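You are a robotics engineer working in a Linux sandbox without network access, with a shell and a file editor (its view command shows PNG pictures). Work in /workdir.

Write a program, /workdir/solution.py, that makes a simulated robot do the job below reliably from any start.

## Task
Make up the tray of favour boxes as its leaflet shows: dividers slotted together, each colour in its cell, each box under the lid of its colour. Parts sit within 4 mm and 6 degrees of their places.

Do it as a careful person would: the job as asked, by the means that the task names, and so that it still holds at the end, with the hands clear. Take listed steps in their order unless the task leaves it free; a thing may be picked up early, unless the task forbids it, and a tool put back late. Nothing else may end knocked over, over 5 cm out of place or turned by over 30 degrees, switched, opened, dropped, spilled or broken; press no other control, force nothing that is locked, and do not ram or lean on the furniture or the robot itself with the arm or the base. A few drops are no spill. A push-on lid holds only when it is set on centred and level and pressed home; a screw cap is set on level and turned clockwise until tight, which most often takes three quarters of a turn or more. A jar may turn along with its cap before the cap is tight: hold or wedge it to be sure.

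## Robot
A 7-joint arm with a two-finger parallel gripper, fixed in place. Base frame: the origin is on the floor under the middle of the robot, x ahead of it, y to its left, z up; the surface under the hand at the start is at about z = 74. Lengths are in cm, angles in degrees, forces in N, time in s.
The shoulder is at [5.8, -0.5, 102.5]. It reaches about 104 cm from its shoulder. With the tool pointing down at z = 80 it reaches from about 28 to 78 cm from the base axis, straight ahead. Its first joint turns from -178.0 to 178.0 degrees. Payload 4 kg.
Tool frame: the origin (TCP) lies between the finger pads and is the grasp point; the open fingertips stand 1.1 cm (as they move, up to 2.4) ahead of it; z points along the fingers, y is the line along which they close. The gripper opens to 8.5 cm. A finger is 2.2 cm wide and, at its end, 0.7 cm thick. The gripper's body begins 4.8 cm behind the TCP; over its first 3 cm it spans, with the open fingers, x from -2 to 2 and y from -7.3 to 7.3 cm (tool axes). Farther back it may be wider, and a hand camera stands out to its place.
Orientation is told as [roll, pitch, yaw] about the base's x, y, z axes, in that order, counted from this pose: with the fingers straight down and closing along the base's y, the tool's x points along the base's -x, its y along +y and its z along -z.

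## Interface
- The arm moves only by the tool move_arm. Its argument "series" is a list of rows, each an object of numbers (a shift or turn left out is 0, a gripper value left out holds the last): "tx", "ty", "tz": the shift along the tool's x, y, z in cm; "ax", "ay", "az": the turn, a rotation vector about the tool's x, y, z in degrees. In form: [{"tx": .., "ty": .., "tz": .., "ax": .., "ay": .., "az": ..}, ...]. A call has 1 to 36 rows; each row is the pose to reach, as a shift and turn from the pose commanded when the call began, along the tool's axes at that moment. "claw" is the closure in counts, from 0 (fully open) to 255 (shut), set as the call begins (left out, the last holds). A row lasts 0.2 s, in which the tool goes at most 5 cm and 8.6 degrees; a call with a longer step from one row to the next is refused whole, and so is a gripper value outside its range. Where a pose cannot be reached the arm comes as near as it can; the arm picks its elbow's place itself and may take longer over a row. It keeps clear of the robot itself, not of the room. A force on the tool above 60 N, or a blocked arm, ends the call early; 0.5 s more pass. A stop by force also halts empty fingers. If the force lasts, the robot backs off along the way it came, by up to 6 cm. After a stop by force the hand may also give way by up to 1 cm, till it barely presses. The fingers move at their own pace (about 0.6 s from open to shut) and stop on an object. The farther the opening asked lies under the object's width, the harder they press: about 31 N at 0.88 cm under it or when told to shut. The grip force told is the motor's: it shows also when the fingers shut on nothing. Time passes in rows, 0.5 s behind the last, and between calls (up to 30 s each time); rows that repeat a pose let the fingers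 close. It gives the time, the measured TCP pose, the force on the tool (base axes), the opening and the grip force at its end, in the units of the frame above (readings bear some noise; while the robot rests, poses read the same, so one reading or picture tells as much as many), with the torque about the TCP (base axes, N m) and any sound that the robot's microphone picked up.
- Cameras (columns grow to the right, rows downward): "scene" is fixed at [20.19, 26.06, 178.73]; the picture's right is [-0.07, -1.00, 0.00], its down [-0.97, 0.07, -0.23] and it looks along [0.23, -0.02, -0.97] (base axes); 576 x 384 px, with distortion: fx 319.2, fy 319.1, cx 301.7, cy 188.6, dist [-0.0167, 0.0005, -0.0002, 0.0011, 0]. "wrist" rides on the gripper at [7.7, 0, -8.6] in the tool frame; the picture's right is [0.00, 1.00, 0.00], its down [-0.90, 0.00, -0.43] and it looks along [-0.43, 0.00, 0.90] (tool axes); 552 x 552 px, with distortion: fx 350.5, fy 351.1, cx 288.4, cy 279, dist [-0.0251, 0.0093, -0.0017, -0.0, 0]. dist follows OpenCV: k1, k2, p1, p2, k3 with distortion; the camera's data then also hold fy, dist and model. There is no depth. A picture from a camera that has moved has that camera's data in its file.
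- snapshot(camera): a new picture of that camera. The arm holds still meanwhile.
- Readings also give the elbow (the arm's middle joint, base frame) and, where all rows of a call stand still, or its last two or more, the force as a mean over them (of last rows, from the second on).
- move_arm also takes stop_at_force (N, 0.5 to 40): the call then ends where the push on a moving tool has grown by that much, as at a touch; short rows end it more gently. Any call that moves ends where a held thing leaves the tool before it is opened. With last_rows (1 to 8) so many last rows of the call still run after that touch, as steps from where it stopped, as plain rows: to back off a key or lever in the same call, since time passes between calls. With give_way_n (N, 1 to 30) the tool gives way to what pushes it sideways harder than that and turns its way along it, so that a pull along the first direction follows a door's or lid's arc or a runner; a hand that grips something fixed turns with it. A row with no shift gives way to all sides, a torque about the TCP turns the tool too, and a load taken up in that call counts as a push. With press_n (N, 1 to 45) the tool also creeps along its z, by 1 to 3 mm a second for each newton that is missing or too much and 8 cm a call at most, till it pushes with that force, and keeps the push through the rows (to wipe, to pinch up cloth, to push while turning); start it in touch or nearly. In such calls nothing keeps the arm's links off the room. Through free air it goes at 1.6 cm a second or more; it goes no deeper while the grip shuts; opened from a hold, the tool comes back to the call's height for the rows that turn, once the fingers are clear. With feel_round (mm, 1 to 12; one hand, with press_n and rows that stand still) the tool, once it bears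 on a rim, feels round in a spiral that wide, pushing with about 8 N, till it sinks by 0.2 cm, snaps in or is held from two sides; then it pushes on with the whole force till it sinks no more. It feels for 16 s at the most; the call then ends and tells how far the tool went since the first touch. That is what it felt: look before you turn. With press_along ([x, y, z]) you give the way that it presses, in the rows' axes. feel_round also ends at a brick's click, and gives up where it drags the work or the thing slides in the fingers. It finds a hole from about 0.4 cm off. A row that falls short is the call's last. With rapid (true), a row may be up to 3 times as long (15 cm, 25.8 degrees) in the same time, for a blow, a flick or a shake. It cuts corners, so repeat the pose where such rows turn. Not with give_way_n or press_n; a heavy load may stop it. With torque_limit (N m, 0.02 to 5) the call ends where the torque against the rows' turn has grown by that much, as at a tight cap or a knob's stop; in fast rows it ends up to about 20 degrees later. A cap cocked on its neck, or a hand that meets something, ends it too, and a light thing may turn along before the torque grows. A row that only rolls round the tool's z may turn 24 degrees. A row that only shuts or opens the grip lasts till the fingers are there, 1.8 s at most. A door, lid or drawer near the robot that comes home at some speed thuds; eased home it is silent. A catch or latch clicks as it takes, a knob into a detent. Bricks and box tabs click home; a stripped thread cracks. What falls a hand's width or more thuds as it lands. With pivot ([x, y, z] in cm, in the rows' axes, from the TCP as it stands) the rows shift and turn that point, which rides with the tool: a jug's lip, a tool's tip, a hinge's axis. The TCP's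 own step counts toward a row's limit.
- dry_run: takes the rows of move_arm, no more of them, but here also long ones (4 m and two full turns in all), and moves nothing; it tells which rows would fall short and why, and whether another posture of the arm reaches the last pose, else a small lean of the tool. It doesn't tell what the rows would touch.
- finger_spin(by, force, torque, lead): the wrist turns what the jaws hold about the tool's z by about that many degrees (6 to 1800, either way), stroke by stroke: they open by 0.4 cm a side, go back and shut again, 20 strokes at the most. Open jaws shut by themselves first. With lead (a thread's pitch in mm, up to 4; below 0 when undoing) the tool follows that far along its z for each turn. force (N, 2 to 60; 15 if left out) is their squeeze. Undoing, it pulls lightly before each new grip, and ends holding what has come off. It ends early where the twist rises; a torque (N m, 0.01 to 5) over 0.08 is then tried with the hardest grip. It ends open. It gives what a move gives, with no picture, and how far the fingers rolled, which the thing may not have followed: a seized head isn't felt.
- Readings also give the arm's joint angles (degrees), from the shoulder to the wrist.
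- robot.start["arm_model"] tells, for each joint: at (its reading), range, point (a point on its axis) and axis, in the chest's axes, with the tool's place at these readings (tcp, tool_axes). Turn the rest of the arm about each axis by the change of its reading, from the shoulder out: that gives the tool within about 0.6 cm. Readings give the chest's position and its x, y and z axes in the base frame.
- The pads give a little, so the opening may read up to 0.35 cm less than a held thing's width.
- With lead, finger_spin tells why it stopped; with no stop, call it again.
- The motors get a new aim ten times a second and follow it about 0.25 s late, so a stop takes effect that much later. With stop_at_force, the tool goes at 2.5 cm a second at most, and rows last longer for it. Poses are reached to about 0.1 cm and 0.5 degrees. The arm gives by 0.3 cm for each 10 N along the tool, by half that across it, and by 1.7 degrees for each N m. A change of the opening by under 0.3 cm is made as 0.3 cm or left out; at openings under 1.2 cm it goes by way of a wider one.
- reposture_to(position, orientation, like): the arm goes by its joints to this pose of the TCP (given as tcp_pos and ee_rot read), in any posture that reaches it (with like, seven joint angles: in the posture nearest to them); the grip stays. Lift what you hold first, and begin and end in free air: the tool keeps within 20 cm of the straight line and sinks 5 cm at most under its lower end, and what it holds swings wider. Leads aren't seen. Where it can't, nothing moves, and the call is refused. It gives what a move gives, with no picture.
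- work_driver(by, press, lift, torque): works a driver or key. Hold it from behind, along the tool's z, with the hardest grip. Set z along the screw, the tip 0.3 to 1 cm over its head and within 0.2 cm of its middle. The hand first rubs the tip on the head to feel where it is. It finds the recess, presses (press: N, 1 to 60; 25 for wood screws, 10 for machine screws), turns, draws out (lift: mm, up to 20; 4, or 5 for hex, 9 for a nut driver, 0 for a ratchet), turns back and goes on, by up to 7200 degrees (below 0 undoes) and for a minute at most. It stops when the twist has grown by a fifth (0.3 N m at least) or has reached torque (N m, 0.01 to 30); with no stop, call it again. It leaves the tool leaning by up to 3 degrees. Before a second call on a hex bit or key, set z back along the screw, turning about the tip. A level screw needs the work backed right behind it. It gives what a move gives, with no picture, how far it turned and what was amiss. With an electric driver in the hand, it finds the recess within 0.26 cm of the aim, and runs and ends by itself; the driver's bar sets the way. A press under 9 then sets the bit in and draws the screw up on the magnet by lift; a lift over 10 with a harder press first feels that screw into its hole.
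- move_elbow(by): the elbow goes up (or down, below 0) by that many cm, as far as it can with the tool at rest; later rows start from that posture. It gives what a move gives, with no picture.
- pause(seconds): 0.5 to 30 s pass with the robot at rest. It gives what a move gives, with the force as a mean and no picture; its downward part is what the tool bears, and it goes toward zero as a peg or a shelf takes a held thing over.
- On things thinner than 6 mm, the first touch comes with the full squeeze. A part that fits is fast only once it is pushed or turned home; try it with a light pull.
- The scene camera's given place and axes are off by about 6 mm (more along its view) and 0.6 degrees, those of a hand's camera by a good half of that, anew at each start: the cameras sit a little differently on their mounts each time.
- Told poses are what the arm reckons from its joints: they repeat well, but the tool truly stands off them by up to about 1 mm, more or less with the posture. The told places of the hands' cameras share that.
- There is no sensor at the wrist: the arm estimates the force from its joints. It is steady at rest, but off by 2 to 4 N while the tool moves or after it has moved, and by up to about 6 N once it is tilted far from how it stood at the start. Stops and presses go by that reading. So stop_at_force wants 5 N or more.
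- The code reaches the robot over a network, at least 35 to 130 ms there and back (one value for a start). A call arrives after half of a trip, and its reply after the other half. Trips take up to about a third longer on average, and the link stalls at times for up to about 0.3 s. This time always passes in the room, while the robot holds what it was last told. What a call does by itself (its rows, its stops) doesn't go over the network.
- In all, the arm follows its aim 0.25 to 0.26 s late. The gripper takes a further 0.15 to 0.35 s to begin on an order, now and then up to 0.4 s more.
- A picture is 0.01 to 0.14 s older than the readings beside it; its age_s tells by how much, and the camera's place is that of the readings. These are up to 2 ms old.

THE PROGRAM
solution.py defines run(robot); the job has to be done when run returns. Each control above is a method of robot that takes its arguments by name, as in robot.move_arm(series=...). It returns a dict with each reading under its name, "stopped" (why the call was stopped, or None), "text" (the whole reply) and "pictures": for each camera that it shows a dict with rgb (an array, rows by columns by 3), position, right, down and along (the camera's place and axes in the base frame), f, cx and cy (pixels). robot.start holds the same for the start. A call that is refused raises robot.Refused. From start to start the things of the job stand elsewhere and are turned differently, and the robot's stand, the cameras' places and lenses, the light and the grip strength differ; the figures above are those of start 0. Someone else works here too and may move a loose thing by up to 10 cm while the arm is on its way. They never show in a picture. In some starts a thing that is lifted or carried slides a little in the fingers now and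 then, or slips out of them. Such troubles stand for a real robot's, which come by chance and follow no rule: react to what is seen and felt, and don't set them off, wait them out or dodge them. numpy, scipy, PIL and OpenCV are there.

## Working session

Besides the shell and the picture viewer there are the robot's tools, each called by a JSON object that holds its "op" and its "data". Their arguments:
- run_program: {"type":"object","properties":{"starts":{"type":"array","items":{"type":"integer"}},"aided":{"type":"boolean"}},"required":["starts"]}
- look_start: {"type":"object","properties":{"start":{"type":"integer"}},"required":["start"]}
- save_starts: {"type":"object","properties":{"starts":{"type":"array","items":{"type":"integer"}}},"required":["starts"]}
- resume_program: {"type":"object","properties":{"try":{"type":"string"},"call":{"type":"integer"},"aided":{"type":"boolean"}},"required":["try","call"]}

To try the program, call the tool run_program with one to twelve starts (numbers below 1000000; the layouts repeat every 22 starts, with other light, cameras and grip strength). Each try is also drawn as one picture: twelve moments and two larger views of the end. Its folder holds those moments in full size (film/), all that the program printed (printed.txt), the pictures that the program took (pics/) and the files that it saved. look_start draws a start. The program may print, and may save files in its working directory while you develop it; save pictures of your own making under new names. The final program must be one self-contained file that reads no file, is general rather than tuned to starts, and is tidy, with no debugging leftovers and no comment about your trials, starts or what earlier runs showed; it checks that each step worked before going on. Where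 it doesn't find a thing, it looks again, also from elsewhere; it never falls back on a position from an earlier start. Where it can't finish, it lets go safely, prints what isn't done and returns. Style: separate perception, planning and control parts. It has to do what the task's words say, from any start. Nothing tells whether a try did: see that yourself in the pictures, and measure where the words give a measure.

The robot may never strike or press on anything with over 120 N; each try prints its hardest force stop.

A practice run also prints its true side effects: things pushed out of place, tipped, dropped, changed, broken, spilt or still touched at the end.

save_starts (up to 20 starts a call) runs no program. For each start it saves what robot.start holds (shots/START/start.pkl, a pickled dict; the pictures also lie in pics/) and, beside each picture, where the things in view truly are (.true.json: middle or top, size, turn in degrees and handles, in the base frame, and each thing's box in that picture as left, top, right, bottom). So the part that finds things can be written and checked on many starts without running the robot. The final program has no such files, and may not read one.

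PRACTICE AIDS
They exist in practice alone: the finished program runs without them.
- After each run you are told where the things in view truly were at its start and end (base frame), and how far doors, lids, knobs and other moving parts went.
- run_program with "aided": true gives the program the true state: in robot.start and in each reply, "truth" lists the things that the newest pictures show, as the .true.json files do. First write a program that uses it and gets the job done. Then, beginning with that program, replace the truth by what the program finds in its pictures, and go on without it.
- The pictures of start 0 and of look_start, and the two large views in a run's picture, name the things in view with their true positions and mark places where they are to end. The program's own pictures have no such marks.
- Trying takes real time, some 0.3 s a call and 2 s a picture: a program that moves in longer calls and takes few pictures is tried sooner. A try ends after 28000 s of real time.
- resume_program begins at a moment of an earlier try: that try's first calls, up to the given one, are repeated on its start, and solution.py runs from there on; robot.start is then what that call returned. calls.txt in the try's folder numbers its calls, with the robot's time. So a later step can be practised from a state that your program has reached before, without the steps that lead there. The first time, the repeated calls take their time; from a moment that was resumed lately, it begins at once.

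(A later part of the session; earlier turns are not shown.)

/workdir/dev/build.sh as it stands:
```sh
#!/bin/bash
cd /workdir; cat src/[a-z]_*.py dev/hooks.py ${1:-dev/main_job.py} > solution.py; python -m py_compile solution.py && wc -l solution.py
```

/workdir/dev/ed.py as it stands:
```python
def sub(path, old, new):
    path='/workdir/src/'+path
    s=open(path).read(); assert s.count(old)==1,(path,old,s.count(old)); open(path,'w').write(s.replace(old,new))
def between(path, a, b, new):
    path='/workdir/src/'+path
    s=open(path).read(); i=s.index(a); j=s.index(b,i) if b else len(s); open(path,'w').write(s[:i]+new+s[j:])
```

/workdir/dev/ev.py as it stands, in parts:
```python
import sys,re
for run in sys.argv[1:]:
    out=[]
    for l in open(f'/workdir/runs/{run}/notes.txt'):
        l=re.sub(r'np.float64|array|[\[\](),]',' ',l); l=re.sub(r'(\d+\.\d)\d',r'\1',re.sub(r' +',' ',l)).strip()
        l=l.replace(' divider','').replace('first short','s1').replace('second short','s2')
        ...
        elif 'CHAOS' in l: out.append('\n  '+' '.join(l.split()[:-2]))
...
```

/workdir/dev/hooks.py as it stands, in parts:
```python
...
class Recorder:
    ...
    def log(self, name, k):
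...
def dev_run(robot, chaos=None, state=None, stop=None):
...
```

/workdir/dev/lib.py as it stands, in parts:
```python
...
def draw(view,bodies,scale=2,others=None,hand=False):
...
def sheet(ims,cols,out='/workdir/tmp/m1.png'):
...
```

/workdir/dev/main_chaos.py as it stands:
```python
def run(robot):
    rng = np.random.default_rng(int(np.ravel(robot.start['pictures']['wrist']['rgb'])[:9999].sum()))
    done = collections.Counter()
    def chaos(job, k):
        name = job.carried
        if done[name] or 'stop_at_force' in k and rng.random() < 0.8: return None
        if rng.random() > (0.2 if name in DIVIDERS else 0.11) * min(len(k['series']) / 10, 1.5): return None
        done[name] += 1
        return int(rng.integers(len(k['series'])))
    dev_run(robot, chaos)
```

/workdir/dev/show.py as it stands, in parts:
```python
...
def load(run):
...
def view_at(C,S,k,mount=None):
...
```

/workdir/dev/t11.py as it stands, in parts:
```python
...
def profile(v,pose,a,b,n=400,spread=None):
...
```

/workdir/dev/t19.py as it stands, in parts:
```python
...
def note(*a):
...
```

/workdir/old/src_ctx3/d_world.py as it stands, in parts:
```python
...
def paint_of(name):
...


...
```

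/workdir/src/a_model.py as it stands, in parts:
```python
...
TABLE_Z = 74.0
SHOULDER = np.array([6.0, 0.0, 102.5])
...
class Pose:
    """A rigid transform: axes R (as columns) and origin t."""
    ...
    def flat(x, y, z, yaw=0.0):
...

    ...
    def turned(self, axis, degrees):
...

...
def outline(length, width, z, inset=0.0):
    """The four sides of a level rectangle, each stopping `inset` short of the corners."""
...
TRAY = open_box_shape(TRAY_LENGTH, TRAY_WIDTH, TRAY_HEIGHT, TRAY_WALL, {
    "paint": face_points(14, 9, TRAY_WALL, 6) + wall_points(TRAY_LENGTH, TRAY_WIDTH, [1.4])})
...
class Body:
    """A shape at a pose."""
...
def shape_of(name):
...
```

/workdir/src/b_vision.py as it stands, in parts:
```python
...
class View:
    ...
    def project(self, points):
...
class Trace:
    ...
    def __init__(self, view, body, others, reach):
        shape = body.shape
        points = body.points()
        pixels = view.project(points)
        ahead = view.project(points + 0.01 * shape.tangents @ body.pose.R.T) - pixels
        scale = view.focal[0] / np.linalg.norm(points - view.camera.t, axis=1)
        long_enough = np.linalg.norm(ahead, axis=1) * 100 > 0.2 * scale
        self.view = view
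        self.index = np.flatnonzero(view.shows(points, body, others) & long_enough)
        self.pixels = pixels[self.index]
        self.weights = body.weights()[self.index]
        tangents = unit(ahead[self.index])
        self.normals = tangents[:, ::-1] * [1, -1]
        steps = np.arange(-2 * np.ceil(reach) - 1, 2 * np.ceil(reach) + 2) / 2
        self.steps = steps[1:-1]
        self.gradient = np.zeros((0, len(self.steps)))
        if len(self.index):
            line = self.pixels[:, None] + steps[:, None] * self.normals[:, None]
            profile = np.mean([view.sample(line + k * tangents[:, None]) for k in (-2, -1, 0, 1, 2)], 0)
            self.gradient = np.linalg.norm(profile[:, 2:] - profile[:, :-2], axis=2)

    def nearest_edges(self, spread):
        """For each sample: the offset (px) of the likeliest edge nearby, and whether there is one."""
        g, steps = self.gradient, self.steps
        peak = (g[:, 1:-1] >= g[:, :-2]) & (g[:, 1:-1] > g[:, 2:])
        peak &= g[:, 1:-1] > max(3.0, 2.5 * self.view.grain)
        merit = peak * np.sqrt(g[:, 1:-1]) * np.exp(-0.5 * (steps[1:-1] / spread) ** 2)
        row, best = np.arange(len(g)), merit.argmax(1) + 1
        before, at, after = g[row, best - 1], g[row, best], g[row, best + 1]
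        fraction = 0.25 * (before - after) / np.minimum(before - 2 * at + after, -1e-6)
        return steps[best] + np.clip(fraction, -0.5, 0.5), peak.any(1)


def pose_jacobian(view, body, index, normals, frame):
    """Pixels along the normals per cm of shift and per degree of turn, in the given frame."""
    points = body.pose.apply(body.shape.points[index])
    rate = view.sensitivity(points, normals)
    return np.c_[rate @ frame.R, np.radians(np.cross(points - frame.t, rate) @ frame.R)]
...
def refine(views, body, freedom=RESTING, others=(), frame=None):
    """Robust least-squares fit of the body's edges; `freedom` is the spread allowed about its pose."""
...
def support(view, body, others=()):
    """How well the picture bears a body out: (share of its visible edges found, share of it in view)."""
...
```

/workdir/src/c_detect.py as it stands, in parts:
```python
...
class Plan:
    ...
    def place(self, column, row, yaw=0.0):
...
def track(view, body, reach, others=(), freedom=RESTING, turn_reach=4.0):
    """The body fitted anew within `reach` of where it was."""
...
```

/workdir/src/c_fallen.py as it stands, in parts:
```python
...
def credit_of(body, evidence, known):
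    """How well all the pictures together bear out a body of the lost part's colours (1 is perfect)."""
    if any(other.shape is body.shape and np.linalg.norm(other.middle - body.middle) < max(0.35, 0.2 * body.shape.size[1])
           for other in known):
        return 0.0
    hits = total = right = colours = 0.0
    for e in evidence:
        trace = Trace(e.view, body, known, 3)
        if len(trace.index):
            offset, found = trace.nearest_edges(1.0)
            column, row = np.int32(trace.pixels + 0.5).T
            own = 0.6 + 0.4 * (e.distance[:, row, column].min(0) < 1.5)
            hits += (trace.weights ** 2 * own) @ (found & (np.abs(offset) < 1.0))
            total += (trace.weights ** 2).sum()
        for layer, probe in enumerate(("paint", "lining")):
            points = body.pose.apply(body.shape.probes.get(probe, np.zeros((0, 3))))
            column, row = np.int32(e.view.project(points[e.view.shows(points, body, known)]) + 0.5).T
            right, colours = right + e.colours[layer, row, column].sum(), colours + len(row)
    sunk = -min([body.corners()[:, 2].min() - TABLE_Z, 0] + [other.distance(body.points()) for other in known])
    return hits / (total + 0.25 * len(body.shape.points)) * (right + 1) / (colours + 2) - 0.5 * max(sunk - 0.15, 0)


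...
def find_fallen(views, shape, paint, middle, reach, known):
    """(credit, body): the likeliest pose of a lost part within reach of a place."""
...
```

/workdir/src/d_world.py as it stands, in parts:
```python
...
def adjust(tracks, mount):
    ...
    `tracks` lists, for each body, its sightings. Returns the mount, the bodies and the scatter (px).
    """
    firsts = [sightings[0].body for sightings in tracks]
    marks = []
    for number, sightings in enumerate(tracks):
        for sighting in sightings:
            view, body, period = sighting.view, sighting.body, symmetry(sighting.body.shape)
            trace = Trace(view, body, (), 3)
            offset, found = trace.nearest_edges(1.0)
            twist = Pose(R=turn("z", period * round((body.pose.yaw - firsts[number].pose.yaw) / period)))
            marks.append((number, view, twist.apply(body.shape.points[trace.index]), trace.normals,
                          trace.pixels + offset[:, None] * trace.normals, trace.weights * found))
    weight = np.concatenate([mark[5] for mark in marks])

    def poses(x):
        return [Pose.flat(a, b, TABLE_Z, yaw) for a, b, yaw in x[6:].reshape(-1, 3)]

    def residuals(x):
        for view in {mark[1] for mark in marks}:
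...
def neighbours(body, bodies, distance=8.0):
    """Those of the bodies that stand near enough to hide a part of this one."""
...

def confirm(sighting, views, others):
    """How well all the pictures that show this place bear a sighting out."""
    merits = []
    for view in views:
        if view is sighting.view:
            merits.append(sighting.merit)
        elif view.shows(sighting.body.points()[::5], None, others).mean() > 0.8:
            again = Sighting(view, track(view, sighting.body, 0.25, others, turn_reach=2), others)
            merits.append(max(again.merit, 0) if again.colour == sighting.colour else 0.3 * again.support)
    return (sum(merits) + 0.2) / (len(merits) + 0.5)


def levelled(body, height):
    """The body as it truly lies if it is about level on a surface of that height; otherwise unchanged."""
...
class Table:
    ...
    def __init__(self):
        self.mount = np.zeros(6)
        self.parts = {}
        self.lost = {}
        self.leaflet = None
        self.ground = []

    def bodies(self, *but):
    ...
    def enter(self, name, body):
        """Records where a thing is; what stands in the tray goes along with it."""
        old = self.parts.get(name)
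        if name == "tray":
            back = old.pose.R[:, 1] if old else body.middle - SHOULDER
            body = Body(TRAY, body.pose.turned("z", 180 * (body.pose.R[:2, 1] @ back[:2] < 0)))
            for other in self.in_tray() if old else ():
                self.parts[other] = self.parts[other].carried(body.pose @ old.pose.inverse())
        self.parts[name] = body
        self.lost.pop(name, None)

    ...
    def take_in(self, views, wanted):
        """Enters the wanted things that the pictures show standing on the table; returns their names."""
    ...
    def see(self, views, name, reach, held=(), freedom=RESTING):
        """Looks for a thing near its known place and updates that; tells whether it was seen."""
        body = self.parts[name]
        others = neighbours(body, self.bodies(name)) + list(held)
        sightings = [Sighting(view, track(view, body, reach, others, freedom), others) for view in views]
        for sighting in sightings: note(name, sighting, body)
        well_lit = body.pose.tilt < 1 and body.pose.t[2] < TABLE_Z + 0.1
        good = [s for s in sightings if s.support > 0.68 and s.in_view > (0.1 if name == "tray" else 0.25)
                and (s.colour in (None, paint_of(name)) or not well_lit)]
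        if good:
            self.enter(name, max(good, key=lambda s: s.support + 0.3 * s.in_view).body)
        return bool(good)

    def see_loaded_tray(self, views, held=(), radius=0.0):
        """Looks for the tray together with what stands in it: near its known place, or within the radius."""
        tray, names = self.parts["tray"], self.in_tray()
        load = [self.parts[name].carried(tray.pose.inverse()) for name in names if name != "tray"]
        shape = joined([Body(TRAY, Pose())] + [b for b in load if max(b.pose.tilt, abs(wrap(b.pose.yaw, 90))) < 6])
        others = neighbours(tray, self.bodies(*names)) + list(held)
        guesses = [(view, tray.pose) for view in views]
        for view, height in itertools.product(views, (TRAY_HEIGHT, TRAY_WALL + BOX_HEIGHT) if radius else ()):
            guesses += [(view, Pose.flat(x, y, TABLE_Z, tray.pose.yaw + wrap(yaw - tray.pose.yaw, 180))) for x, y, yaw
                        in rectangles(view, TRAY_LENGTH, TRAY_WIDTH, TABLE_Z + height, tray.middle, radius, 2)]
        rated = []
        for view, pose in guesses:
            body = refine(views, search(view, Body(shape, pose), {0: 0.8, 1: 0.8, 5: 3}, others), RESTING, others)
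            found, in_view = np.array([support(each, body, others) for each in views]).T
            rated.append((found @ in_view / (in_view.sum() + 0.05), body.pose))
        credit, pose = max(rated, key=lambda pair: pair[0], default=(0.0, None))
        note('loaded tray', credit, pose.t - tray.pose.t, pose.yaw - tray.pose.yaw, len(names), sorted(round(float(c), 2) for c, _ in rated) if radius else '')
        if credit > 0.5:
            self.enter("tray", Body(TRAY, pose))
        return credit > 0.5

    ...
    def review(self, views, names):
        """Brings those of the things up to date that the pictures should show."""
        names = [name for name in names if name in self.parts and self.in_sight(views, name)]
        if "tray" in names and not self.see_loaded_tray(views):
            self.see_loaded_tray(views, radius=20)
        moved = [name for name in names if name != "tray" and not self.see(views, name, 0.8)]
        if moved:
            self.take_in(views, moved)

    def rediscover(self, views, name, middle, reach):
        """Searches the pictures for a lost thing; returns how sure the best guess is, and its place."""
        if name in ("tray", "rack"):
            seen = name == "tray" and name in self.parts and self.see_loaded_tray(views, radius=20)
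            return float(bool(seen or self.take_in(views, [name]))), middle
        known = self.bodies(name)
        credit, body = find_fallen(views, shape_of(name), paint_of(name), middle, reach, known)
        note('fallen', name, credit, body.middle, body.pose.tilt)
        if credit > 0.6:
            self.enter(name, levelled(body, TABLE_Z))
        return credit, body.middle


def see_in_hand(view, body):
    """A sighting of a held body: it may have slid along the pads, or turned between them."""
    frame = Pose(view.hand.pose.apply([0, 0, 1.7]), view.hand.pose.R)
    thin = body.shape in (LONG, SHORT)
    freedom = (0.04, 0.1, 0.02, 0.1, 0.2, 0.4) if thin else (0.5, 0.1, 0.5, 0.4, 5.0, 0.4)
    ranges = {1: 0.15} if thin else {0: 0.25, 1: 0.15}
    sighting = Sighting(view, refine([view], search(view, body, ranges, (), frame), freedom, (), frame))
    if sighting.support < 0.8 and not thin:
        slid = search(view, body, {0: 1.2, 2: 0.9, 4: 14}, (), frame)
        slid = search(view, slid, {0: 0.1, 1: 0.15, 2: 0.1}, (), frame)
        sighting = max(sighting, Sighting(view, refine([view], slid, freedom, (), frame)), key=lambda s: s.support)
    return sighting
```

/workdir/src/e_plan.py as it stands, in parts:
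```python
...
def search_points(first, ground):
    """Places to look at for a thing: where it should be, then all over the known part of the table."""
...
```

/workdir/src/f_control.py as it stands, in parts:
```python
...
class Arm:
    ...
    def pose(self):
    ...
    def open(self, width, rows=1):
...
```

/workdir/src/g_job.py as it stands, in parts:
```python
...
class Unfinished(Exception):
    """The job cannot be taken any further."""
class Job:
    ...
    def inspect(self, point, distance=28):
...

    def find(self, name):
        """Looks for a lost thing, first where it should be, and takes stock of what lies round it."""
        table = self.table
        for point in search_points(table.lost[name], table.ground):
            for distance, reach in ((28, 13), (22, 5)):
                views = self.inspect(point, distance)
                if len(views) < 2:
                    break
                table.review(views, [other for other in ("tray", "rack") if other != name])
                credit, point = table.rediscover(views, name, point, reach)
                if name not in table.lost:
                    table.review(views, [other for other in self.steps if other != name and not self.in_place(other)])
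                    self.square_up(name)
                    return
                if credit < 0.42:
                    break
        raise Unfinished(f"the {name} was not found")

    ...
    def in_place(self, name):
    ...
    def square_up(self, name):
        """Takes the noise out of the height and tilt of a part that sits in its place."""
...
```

```bash
cd /workdir && python - <<'EOF'
exec(open('/workdir/dev/ed.py').read())
sub('d_world.py','''            back = old.pose.R[:, 1] if old else body.middle - SHOULDER
            body = Body(TRAY, body.pose.turned("z", 180 * (body.pose.R[:2, 1] @ back[:2] < 0)))
''','''            back = old.pose.R[:, 1] if old else body.middle - SHOULDER
            yaw = body.pose.yaw + 180 * (body.pose.R[:2, 1] @ back[:2] < 0)
            body = Body(TRAY, Pose.flat(*body.pose.t[:2], TABLE_Z, yaw))
''')
sub('d_world.py','''        if "tray" in names and not self.see_loaded_tray(views):
''','''        if "tray" in names:
''')
sub('d_world.py','''            rated.append((found @ in_view / (in_view.sum() + 0.05), body.pose))
''','''            rated.append((found @ in_view / (in_view.sum() + 0.05) + 0.05 * (pose is tray.pose), body.pose))
''')
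sub('d_world.py','''        good = [s for s in sightings if s.support > 0.68 and s.in_view > (0.1 if name == "tray" else 0.25)
                and (s.colour in (None, paint_of(name)) or not well_lit)]
        if good:
            self.enter(name, max(good, key=lambda s: s.support + 0.3 * s.in_view).body)
''','''        good = [s for s in sightings if s.support > 0.68 and s.in_view > (0.1 if name == "tray" else 0.25)
                and (s.colour in (None, paint_of(name)) or not well_lit)]
        if good:
            body = max(good, key=lambda s: s.support + 0.3 * s.in_view).body
            self.enter(name, refine([s.view for s in good], body, freedom, others) if len(good) > 1 else body)
''')
EOF
cat > dev/resume.py <<'EOF'
import pickle,sys,base64,subprocess
run,call=sys.argv[1],int(sys.argv[2]); extra=sys.argv[3] if len(sys.argv)>3 else 'None'
C,S=pickle.load(open(f'/workdir/runs/{run}/log.pkl','rb'))
s=[s for s in S if s['call']<=call][-1]; print('resume at call',s['call'],'lost',list(s['lost']),'carried',s['carried'])
open('/workdir/dev/main_resume.py','w').write(f'''
def run(robot):
    global BASE
    import base64
    BASE = {s['call']}
    dev_run(robot, None, pickle.loads(base64.b64decode({base64.b64encode(pickle.dumps(s))!r})), {extra})
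''')
subprocess.run(['/workdir/dev/build.sh','dev/main_resume.py'])
EOF
N=900 python dev/ev.py 015_start4; python dev/resume.py 015_start4 312 "lambda job: len(STATES) > 14"; sed -n '310,314p' runs/015_start4/calls.txt | cut -c1-120
```

```text
015_start4 
  76 CHAOS s2 | 79 !jaws are empty | found c0.7 z76.2 t35 | 132 !yellow box is not where it should be | found c0.7 z76.0 t0 | 
  247 CHAOS red lid | 250 !jaws are empty | found c0.7 z74.7 t0 | 278 yellow lid 1 p-40. r0. | 
  299 CHAOS yellow lid | 302 !jaws are empty | found c0.7 z74.7 t179 | 312 yellow lid 2 p40. r-0. | 315 !yellow lid is not where it should be | found c0.7 z74.8 t180 | 324 yellow lid 2 p30. r-0. | 327 !yellow lid is not where it should be | found c0.7 z74.7 t180 | 336 yellow lid 2 p40. r-0. | 339 !yellow lid is not where it should be | found c0.7 z74.7 t180 | 348 yellow lid 2 p30. r-0. | 351 !yellow lid is not where it should be | found c0.7 z74.7 t180 | 360 yellow lid 2 p30. r-0. | 363 !yellow lid is not where it should be | found c0.7 z74.7 t179 | 372 yellow lid 2 p40. r-0. | 375 !yellow lid is not where it should be | found c0.7 z74.7 t180 | 384 yellow lid 2 p35. r
2240 solution.py
resume at call 312 lost [] carried None
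310 531.7 s snapshot
311 535.5 s move_arm
312 535.6 s snapshot
313 548.1 s move_arm
314 552.1 s move_arm
```

{"op": "resume_program", "data": {"try": "015_start4", "call": 312, "aided": true}}

```text
start 4: the program ran to its end; ended at 815 s after 162 calls; force stops 0; side effects: none; picture: runs/016_start4/film.png
truly, at the start (base frame, cm): brown favour tray middle [49.9, 25.4, 75.2], turned -135.0 degrees; long slotted divider middle [68.4, 43.3, 76.1], turned -47.0 degrees; short slotted divider middle [62.8, 38.1, 76.1], turned -47.0 degrees; short slotted divider middle [65.6, 40.7, 76.1], turned -47.0 degrees; red favour box middle [28.0, 39.6, 76.0], turned 47.0 degrees; red favour box lid middle [74.5, 10.8, 74.8], turned -119.0 degrees; yellow favour box middle [32.4, 31.6, 76.0], turned -55.0 degrees; yellow favour box lid middle [89.8, 16.9, 74.8], turned -126.0 degrees; green favour box middle [36.4, 57.7, 76.0], turned 33.0 degrees; green favour box lid middle [69.3, -4.8, 74.8], turned 26.0 degrees; pink favour box middle [53.0, 48.9, 76.0], turned -146.0 degrees; pink favour box lid middle [63.9, 20.3, 74.8], turned 136.0 degrees; blue favour box middle [49.4, 39.6, 76.0], turned 157.0 degrees; blue favour box lid middle [59.2, 10.7, 74.8], turned 75.0 degrees; white favour box middle [43.0, 51.9, 76.0], turned 44.0 degrees; white favour box lid middle [87.9, 2.6, 74.8], turned -64.0 degrees
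truly, at the end (base frame, cm): brown favour tray middle [50.4, 25.8, 75.2], turned -134.0 degrees; short slotted divider middle [48.6, 23.9, 75.4], turned 136.0 degrees; red favour box lid middle [56.2, 27.8, 77.7], turned -45.0 degrees; yellow favour box lid middle [52.4, 24.0, 77.7], turned 45.0 degrees; green favour box lid middle [48.7, 20.0, 77.7], turned 46.0 degrees; pink favour box lid middle [52.4, 31.6, 77.7], turned 45.0 degrees; blue favour box lid middle [48.5, 27.8, 77.7], turned 135.0 degrees; white favour box lid middle [44.7, 23.8, 77.7], turned -134.0 degrees; divider rack middle [65.6, 40.7, 74.7], turned -47.0 degrees; favour tray leaflet middle [75.1, 58.5, 87.3], turned -52.0 degrees
DONE {'white lid': 1}
```

```bash
cd /workdir && python dev/ev.py 016_start4; grep -E "loaded|=====|SETBACK" runs/016_start4/notes.txt | cut -c1-140 | head -40
```

```text
016_start4 312 yellow lid 2 p40. r-0. | 328 yellow lid 1 p35. r0. | 419 white lid 1 p-25. r0. | 436 !white lid is not where it should be | found c0.6 z74.9 t1
[312] ===== yellow lid (2, array([131.73,  40.  ,  -0.  ]), np.float64(6.5))
[328] ===== yellow lid (1, array([105.,  35.,   0.]), np.float64(6.5))
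[342] ===== yellow lid (0, array([150.,  -0.,   0.]), np.float64(6.5))
[351] loaded tray 0.48 [ 0.02 -0.    0.01] -0.27 11 
[361] loaded tray 0.74 [-0.    0.06  0.02] 0.1 12 
[361] ===== green lid (0, array([-154.2,    0. ,    0. ]), np.float64(6.5))
[370] loaded tray 0.55 [0.03 0.03 0.01] -0.54 12 
[381] loaded tray 0.62 [-0.04  0.    0.01] 0.15 13 
[381] ===== pink lid (0, array([-133.93,   -0.  ,    0.  ]), np.float64(6.5))
[389] loaded tray 0.6 [-0.01 -0.02 -0.  ] 0.37 13 
[399] loaded tray 0.66 [-0.03 -0.03  0.02] -0.36 14 
[399] ===== blue lid (0, array([164.88,  -0.  ,   0.  ]), np.float64(6.5))
[408] loaded tray 0.63 [0.04 0.02 0.02] -0.14 14 
[419] loaded tray 0.63 [0.02 0.03 0.02] 0.15 15 
[419] ===== white lid (1, array([-153.38,  -25.  ,    0.  ]), np.float64(6.5))
[433] ===== white lid (0, array([180.,  -0.,   0.]), np.float64(6.5))
[436] SETBACK white lid the white lid is not where it should be
[446] ===== white lid (0, array([179.71,  -0.  ,   0.  ]), np.float64(6.5))
[455] loaded tray 0.7 [-0.05  0.02  0.01] 0.37 15 
[465] loaded tray 0.72 [ 0.03 -0.08  0.04] -0.04 16 
[473] loaded tray 0.72 [-0.01  0.02 -0.  ] -0.05 16 [0.19, 0.23, 0.4, 0.4, 0.41, 0.42, 0.42, 0.42, 0.42, 0.42, 0.48, 0.49, 0.66, 0.66, 0.66,
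```

View /workdir/runs/016_start4/film.png

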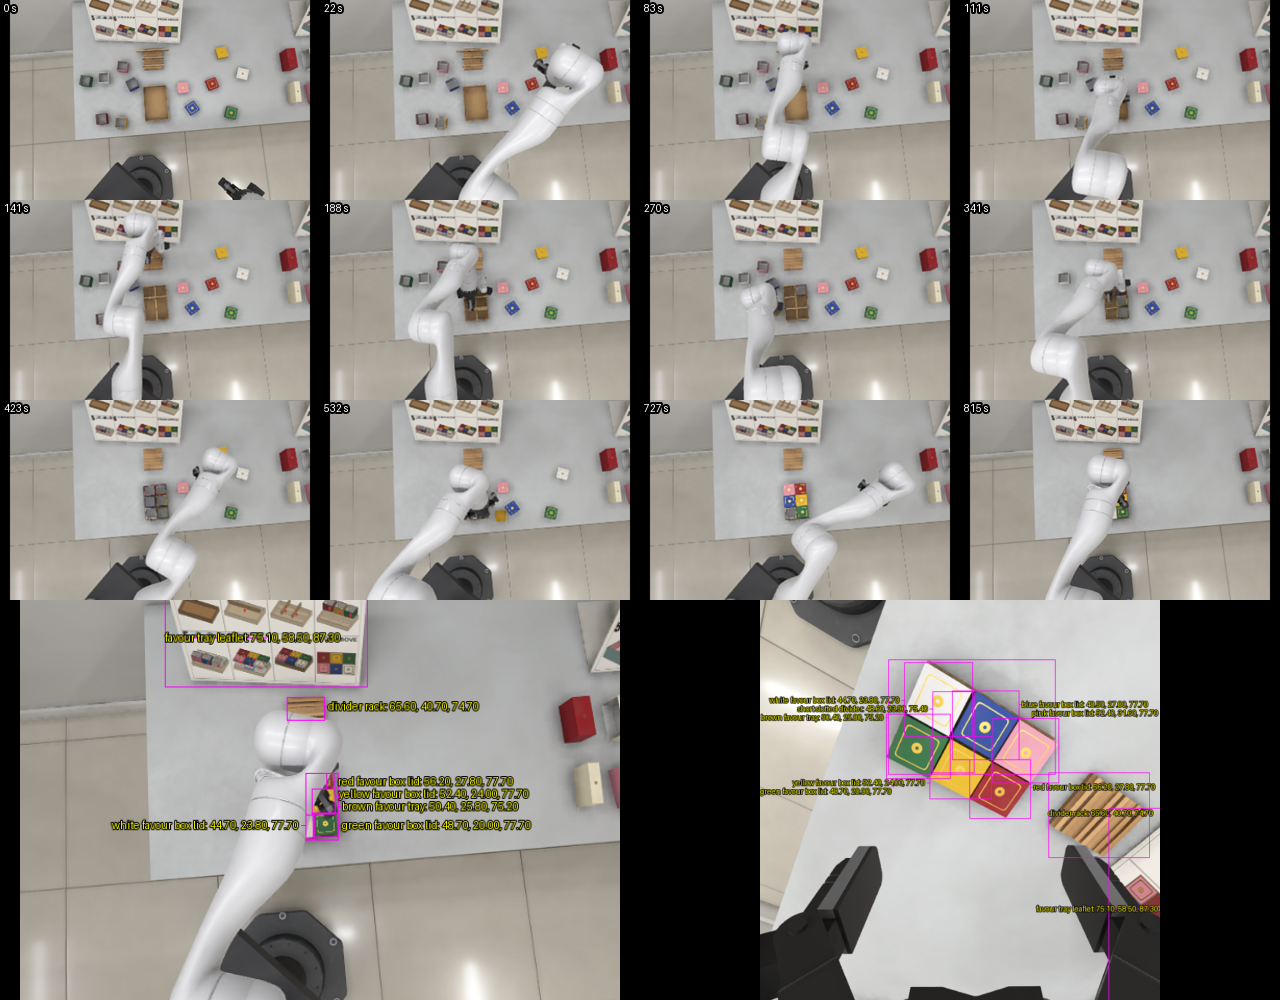

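```bash
cd /workdir && grep -E "^\[(42[0-9]|43[0-9]|44[0-9])\]" runs/016_start4/notes.txt | grep -vE "settle|feel|grip" | cut -c1-150; grep -h "white lid sup" runs/01[345]_*/notes.txt | awk '{printf "%s/%s ", $5,$7}'; echo;  grep -h "white box sup" runs/01[345]_*/notes.txt | awk '{printf "%s/%s ", $5,$7}'; cat > dev/t21.py <<'EOF'
exec(open('/workdir/dev/show.py').read().split("if __name__")[0])
C,S=load(sys.argv[1]); name=sys.argv[2]; ims=[]
for k in map(int,sys.argv[3:]):
    v,_,r=view_at(C,S,k); s=[s for s in S if s['call']>=k and name in s['parts']][0]
    parts={n:Body(shape_of(n),Pose(*p)) for n,p in s['parts'].items()}; b=parts.pop(name); o=neighbours(b,parts.values())
    b=track(v,b,.4,o); print(k,np.round(support(v,b,o),2),round(v.grain,2))
    c=(v.project(b.middle)*3).astype(int); x,y=np.clip(c-240,0,552*3-480)
    ims.append(draw(v,[b],3,o)[y:y+480,x:x+480])
sheet(ims,3)
EOF
python dev/t21.py 016_start4 "white lid" 436 438 440
```

```text
[421] white lid sup 1.00 view 1.00 white mis 0.5 at [87.9   2.72 74.01] yaw 26.2 d [-0.1  -0.07  0.01] r [-0.    0.   -0.44]
[428] in hand sup 0.99 view 0.72 white mis 0.7 at [71.88  2.28 80.08] yaw 0.2 d [-0.04 -0.04  0.09] r [-0.11 -0.49  0.29]
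[433] ===== white lid (0, array([180.,  -0.,   0.]), np.float64(6.5))
[436] white lid sup 0.64 view 1.00 white mis 0.5 at [72.01  2.32 74.01] yaw -0.1 d [0.05 0.02 0.01] r [ 0.   0.  -0.1]
[436] SETBACK white lid the white lid is not where it should be
[446] fallen 0.40 0.63
[446] fallen white lid 0.63 [72.03  2.32 74.95] 1.04
[446] ===== white lid (0, array([179.71,  -0.  ,   0.  ]), np.float64(6.5))
[449] white lid sup 0.98 view 1.00 white mis 0.5 at [71.98  2.33 74.02] yaw -0.1 d [-0.05  0.    0.02] r [-0.    0.    0.14]
0.96/1.00 0.98/1.00 0.97/1.00 0.99/1.00 1.00/1.00 1.00/1.00 0.98/1.00 0.97/0.63 0.97/1.00 0.98/1.00 0.98/1.00 1.00/1.00 1.00/0.99 0.99/1.00 0.97/1.00 0.95/1.00 0.97/1.00 0.84/1.00 0.95/0.65 0.97/0.19 0.99/1.00 0.83/1.00 1.00/0.60 0.98/1.00 1.00/1.00 1.00/1.00 0.88/1.00 1.00/0.93 1.00/1.00 1.00/1.00 0.00/0.00 0.00/0.00 0.91/0.72 0.96/1.00 0.97/0.79 0.00/0.00 0.98/0.21 0.96/1.00 0.99/0.60 0.89/1.00 0.92/0.97 0.99/1.00 1.00/1.00 0.99/1.00 1.00/0.94 0.99/1.00 0.99/1.00 1.00/1.00 1.00/0.93 0.98/1.00 0.99/1.00 0.99/1.00 0.96/1.00 0.84/0.26 0.98/1.00 0.94/1.00 0.00/0.00 1.00/0.40 0.90/1.00 0.99/1.00 0.00/0.00 0.99/0.72 0.81/1.00 0.99/1.00 0.99/1.00 0.99/1.00 1.00/1.00 1.00/1.00 1.00/1.00 0.99/1.00 0.99/1.00 0.98/1.00 1.00/1.00 0.97/1.00 0.95/1.00 1.00/1.00 
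1.00/1.00 1.00/1.00 0.97/1.00 1.00/1.00 0.98/1.00 1.00/1.00 0.97/1.00 0.96/1.00 0.96/1.00 0.65/1.00 0.00/0.00 1.00/0.29 0.60/1.00 0.96/1.00 1.00/1.00 1.00/1.00 0.86/1.00 0.98/0.87 0.00/0.00 0.78/0.00 0.99/1.00 1.00/1.00 1.00/1.00 0.99/0.88 0.97/0.77 0.99/0.33 0.97/0.37 0.98/0.77 0.98/0.42 0.98/0.31 0.97/0.83 1.00/0.85 0.98/0.75 1.00/0.50 0.98/0.25 0.99/1.00 0.99/0.93 1.00/0.86 1.00/0.59 0.99/0.84 0.98/0.74 0.99/0.51 0.99/0.26 0.99/0.83 0.98/0.75 1.00/0.50 0.97/0.25 0.99/1.00 0.99/0.94 0.99/0.86 1.00/0.60 0.99/1.00 0.99/0.96 0.99/0.87 0.99/0.60 0.19/1.00 1.00/1.00 0.97/1.00 0.99/1.00 1.00/1.00 1.00/1.00 0.78/1.00 0.85/1.00 0.99/0.60 0.96/0.75 0.98/1.00 0.98/0.57 0.98/1.00 0.99/1.00 0.98/0.85 0.97/0.43 0.98/0.83 0.93/0.85 0.96/0.12 0.00/0.00 1.00/1.00 0.92/1.00 0.99/1.00 0.99/1.00 1.00/1.00 1.00/1.00 0.99/1.00 0.91/1.00 0.99/0.52 0.00/0.00 0.99/0.71 0.89/1.00 0.92/0.10 0.00/0.00 0.98/1.00 1.00/1.00 1.00/1.00 0.99/1.00 1.00/1.00 0.99/1.00 1.00/1.00 436 [0.64 1.  ] 0.89Traceback (most recent call last):
  File "/workdir/dev/t21.py", line 4, in <module>
    v,_,r=view_at(C,S,k); s=[s for s in S if s['call']>=k and name in s['parts']][0]
          ~~~~~~~^^^^^^^
  File "<string>", line 7, in view_at
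KeyError: 'wrist'
```

View /workdir/tmp/m1.png

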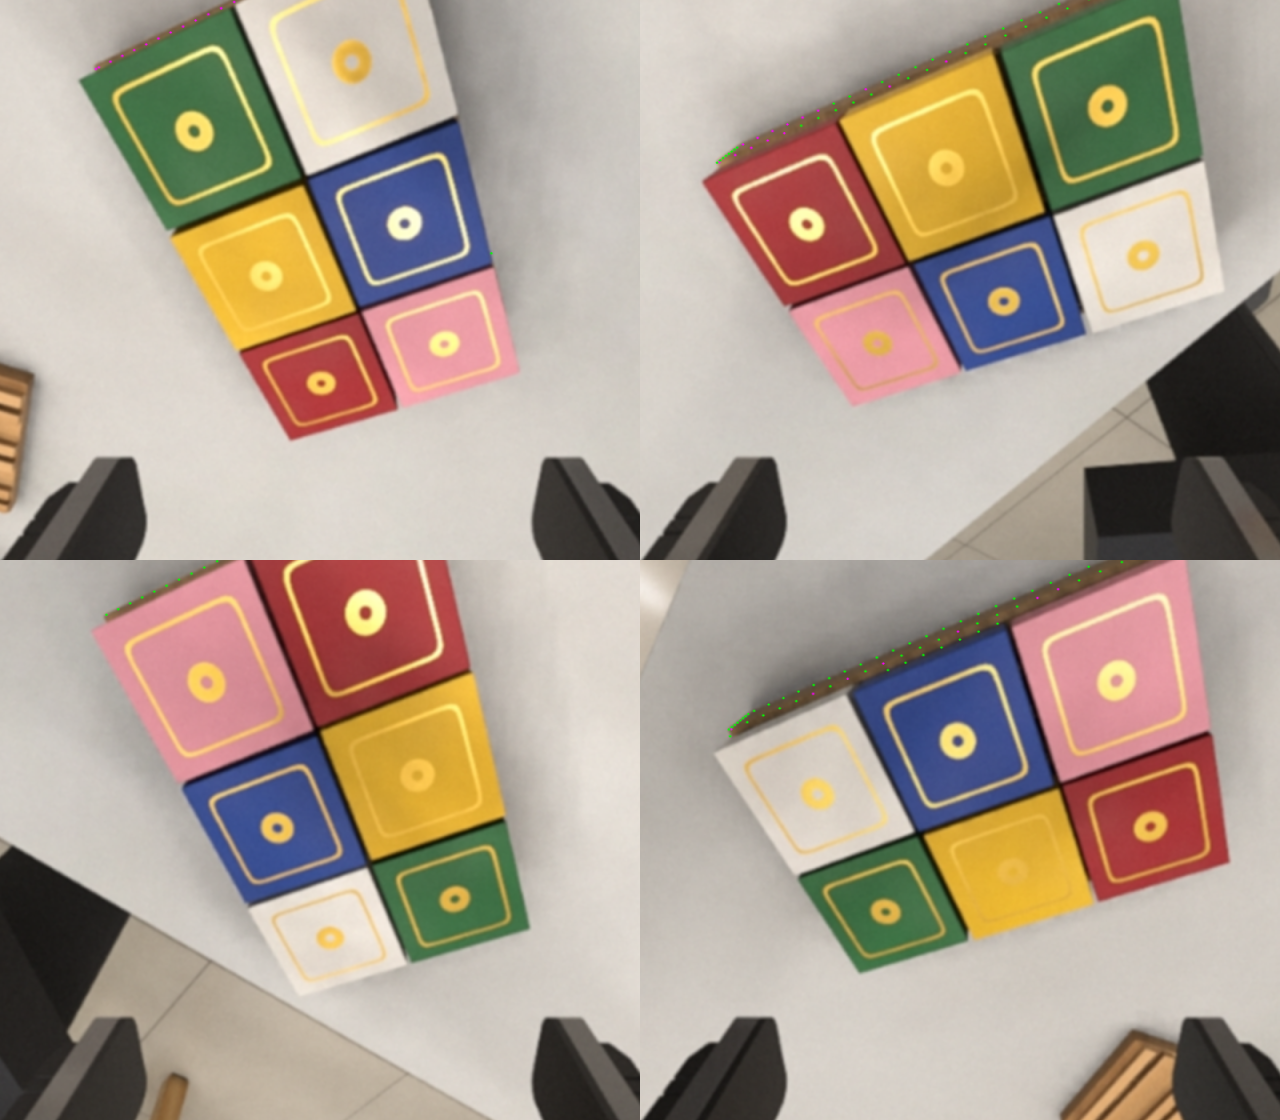

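```bash
cd /workdir && grep -E "^(43[3-9]|44[0-9]) .*snapshot" runs/016_start4/calls.txt | tr '\n' ' '; python dev/t21.py 016_start4 "white lid" $(grep -E "^(43[3-9]|44[0-9]) .*snapshot" runs/016_start4/calls.txt | cut -d' ' -f1 | head -6)
```

```text
436 725.9 s snapshot 440 733.4 s snapshot 442 737.5 s snapshot 444 741.8 s snapshot 446 745.8 s snapshot 449 756.9 s snapshot 436 [0.64 1.  ] 0.89
440 [0.51 1.  ] 0.57
442 [0.37 1.  ] 0.73
444 [0.84 1.  ] 0.81
446 [0.86 1.  ] 0.9
449 [0. 0.] 0.92
```

View /workdir/tmp/m1.png

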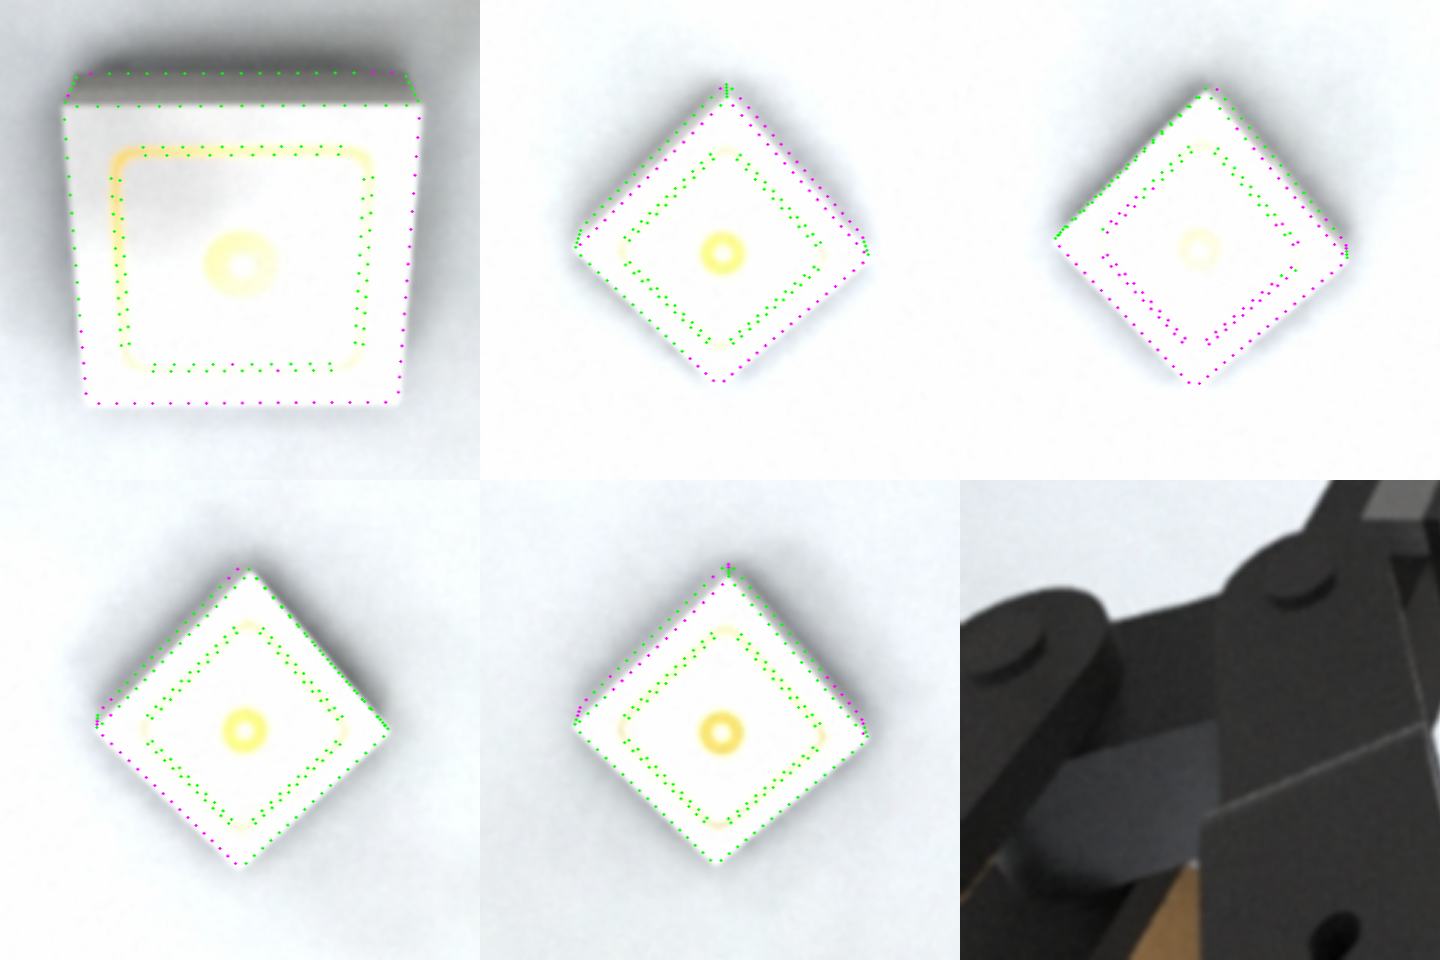

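```bash
cd /workdir && python - <<'EOF'
exec(open('/workdir/dev/ed.py').read())
sub('b_vision.py','''        self.gradient = np.zeros((0, len(self.steps)))
''','''        self.gradient, self.glare = np.zeros((0, len(self.steps))), np.zeros(0, bool)
''')
sub('b_vision.py','''            self.gradient = np.linalg.norm(profile[:, 2:] - profile[:, :-2], axis=2)
''','''            self.gradient = np.linalg.norm(profile[:, 2:] - profile[:, :-2], axis=2)
            self.glare = (profile.min(2) > 247).any(1)
''')
sub('b_vision.py','''        return steps[best] + np.clip(fraction, -0.5, 0.5), peak.any(1)
''','''        return steps[best] + np.clip(fraction, -0.5, 0.5), peak.any(1)

    def hits(self, tolerance):
        """Which samples lie on an edge; an overexposed face spreads beyond its true outline."""
        offset, found = self.nearest_edges(1.0)
        return found & (np.abs(offset) < tolerance + 1.0 * self.glare)
''')
sub('b_vision.py','''    offset, found = trace.nearest_edges(1.0)
    hit = found & (np.abs(offset) < 0.9)
    return float(np.average(hit, weights=trace.weights ** 2)), in_view''','''    return float(np.average(trace.hits(0.9), weights=trace.weights ** 2)), in_view''')
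sub('c_fallen.py','''            offset, found = trace.nearest_edges(1.0)
''','')
sub('c_fallen.py','''@ (found & (np.abs(offset) < 1.0))''','''@ trace.hits(1.0)''')
sub('d_world.py','''        self.lost = {}
''','''        self.lost = {}
        self.false_alarms = collections.Counter()
''')
sub('d_world.py','''        good = [s for s in sightings if s.support > 0.68 and s.in_view > (0.1 if name == "tray" else 0.25)
''','''        lenience = min(self.false_alarms[name], 3)
        good = [s for s in sightings if s.support > 0.68 - 0.07 * lenience
                and s.in_view > (0.1 if name == "tray" else 0.25 - 0.05 * lenience)
''')
sub('d_world.py','''                and (s.colour in (None, paint_of(name)) or not well_lit)]''','''                and (s.colour in (None, paint_of(name)) or lenience or not well_lit)]''')
between('d_world.py','    def rediscover(','def see_in_hand','''    def rediscover(self, views, name, middle, reach, enough):
        """Searches the pictures for a lost thing; returns how sure the best guess is, and its place."""
        before = self.parts.get(name)
        if name in ("tray", "rack"):
            seen = name == "tray" and before and self.see_loaded_tray(views, radius=20)
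            credit = float(bool(seen or self.take_in(views, [name])))
        else:
            credit, body = find_fallen(views, shape_of(name), paint_of(name), middle, reach, self.bodies(name))
            note('fallen', name, credit, body.middle, body.pose.tilt)
            middle = body.middle
            if credit > enough:
                self.enter(name, levelled(body, TABLE_Z))
        if credit > enough and before:
            unmoved = np.linalg.norm(self.parts[name].middle - before.middle) < 0.3
            self.false_alarms[name] = self.false_alarms[name] + 1 if unmoved else 0
        return credit, middle


''')
between('g_job.py','    def find(self','    def confirm(','''    def search_at(self, name, point, enough):
        """Looks for a lost thing round one place, closer if there is a lead; returns (credit, place)."""
        table, credit = self.table, 0.0
        for distance, reach in ((28, 13), (22, 5)):
            views = self.inspect(point, distance)
            if len(views) < 2:
                break
            table.review(views, [other for other in ("tray", "rack") if other != name])
            credit, point = table.rediscover(views, name, point, reach, enough)
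            if name not in table.lost:
                table.review(views, [other for other in self.steps if other != name and not self.in_place(other)])
                self.square_up(name)
            if not 0.42 < credit <= enough:
                break
        return credit, point

    def find(self, name):
        """Looks for a lost thing where it should be, then all over the table, and last at the best lead."""
        table, leads = self.table, []
        for point in search_points(table.lost[name], table.ground):
            leads.append(self.search_at(name, point, 0.6))
            if name not in table.lost:
                return
        self.search_at(name, max(leads, key=lambda lead: lead[0])[1], 0.46)
        if name in table.lost:
            raise Unfinished(f"the {name} was not found")

''')
EOF
python dev/t21.py 016_start4 "white lid" 436 440 442 444 446; dev/build.sh dev/main_chaos.py
```

```text
436 [0.99 1.  ] 0.89
440 [0.99 1.  ] 0.57
442 [0.77 1.  ] 0.73
444 [0.99 1.  ] 0.81
446 [0.98 1.  ] 0.9
2264 solution.py
```

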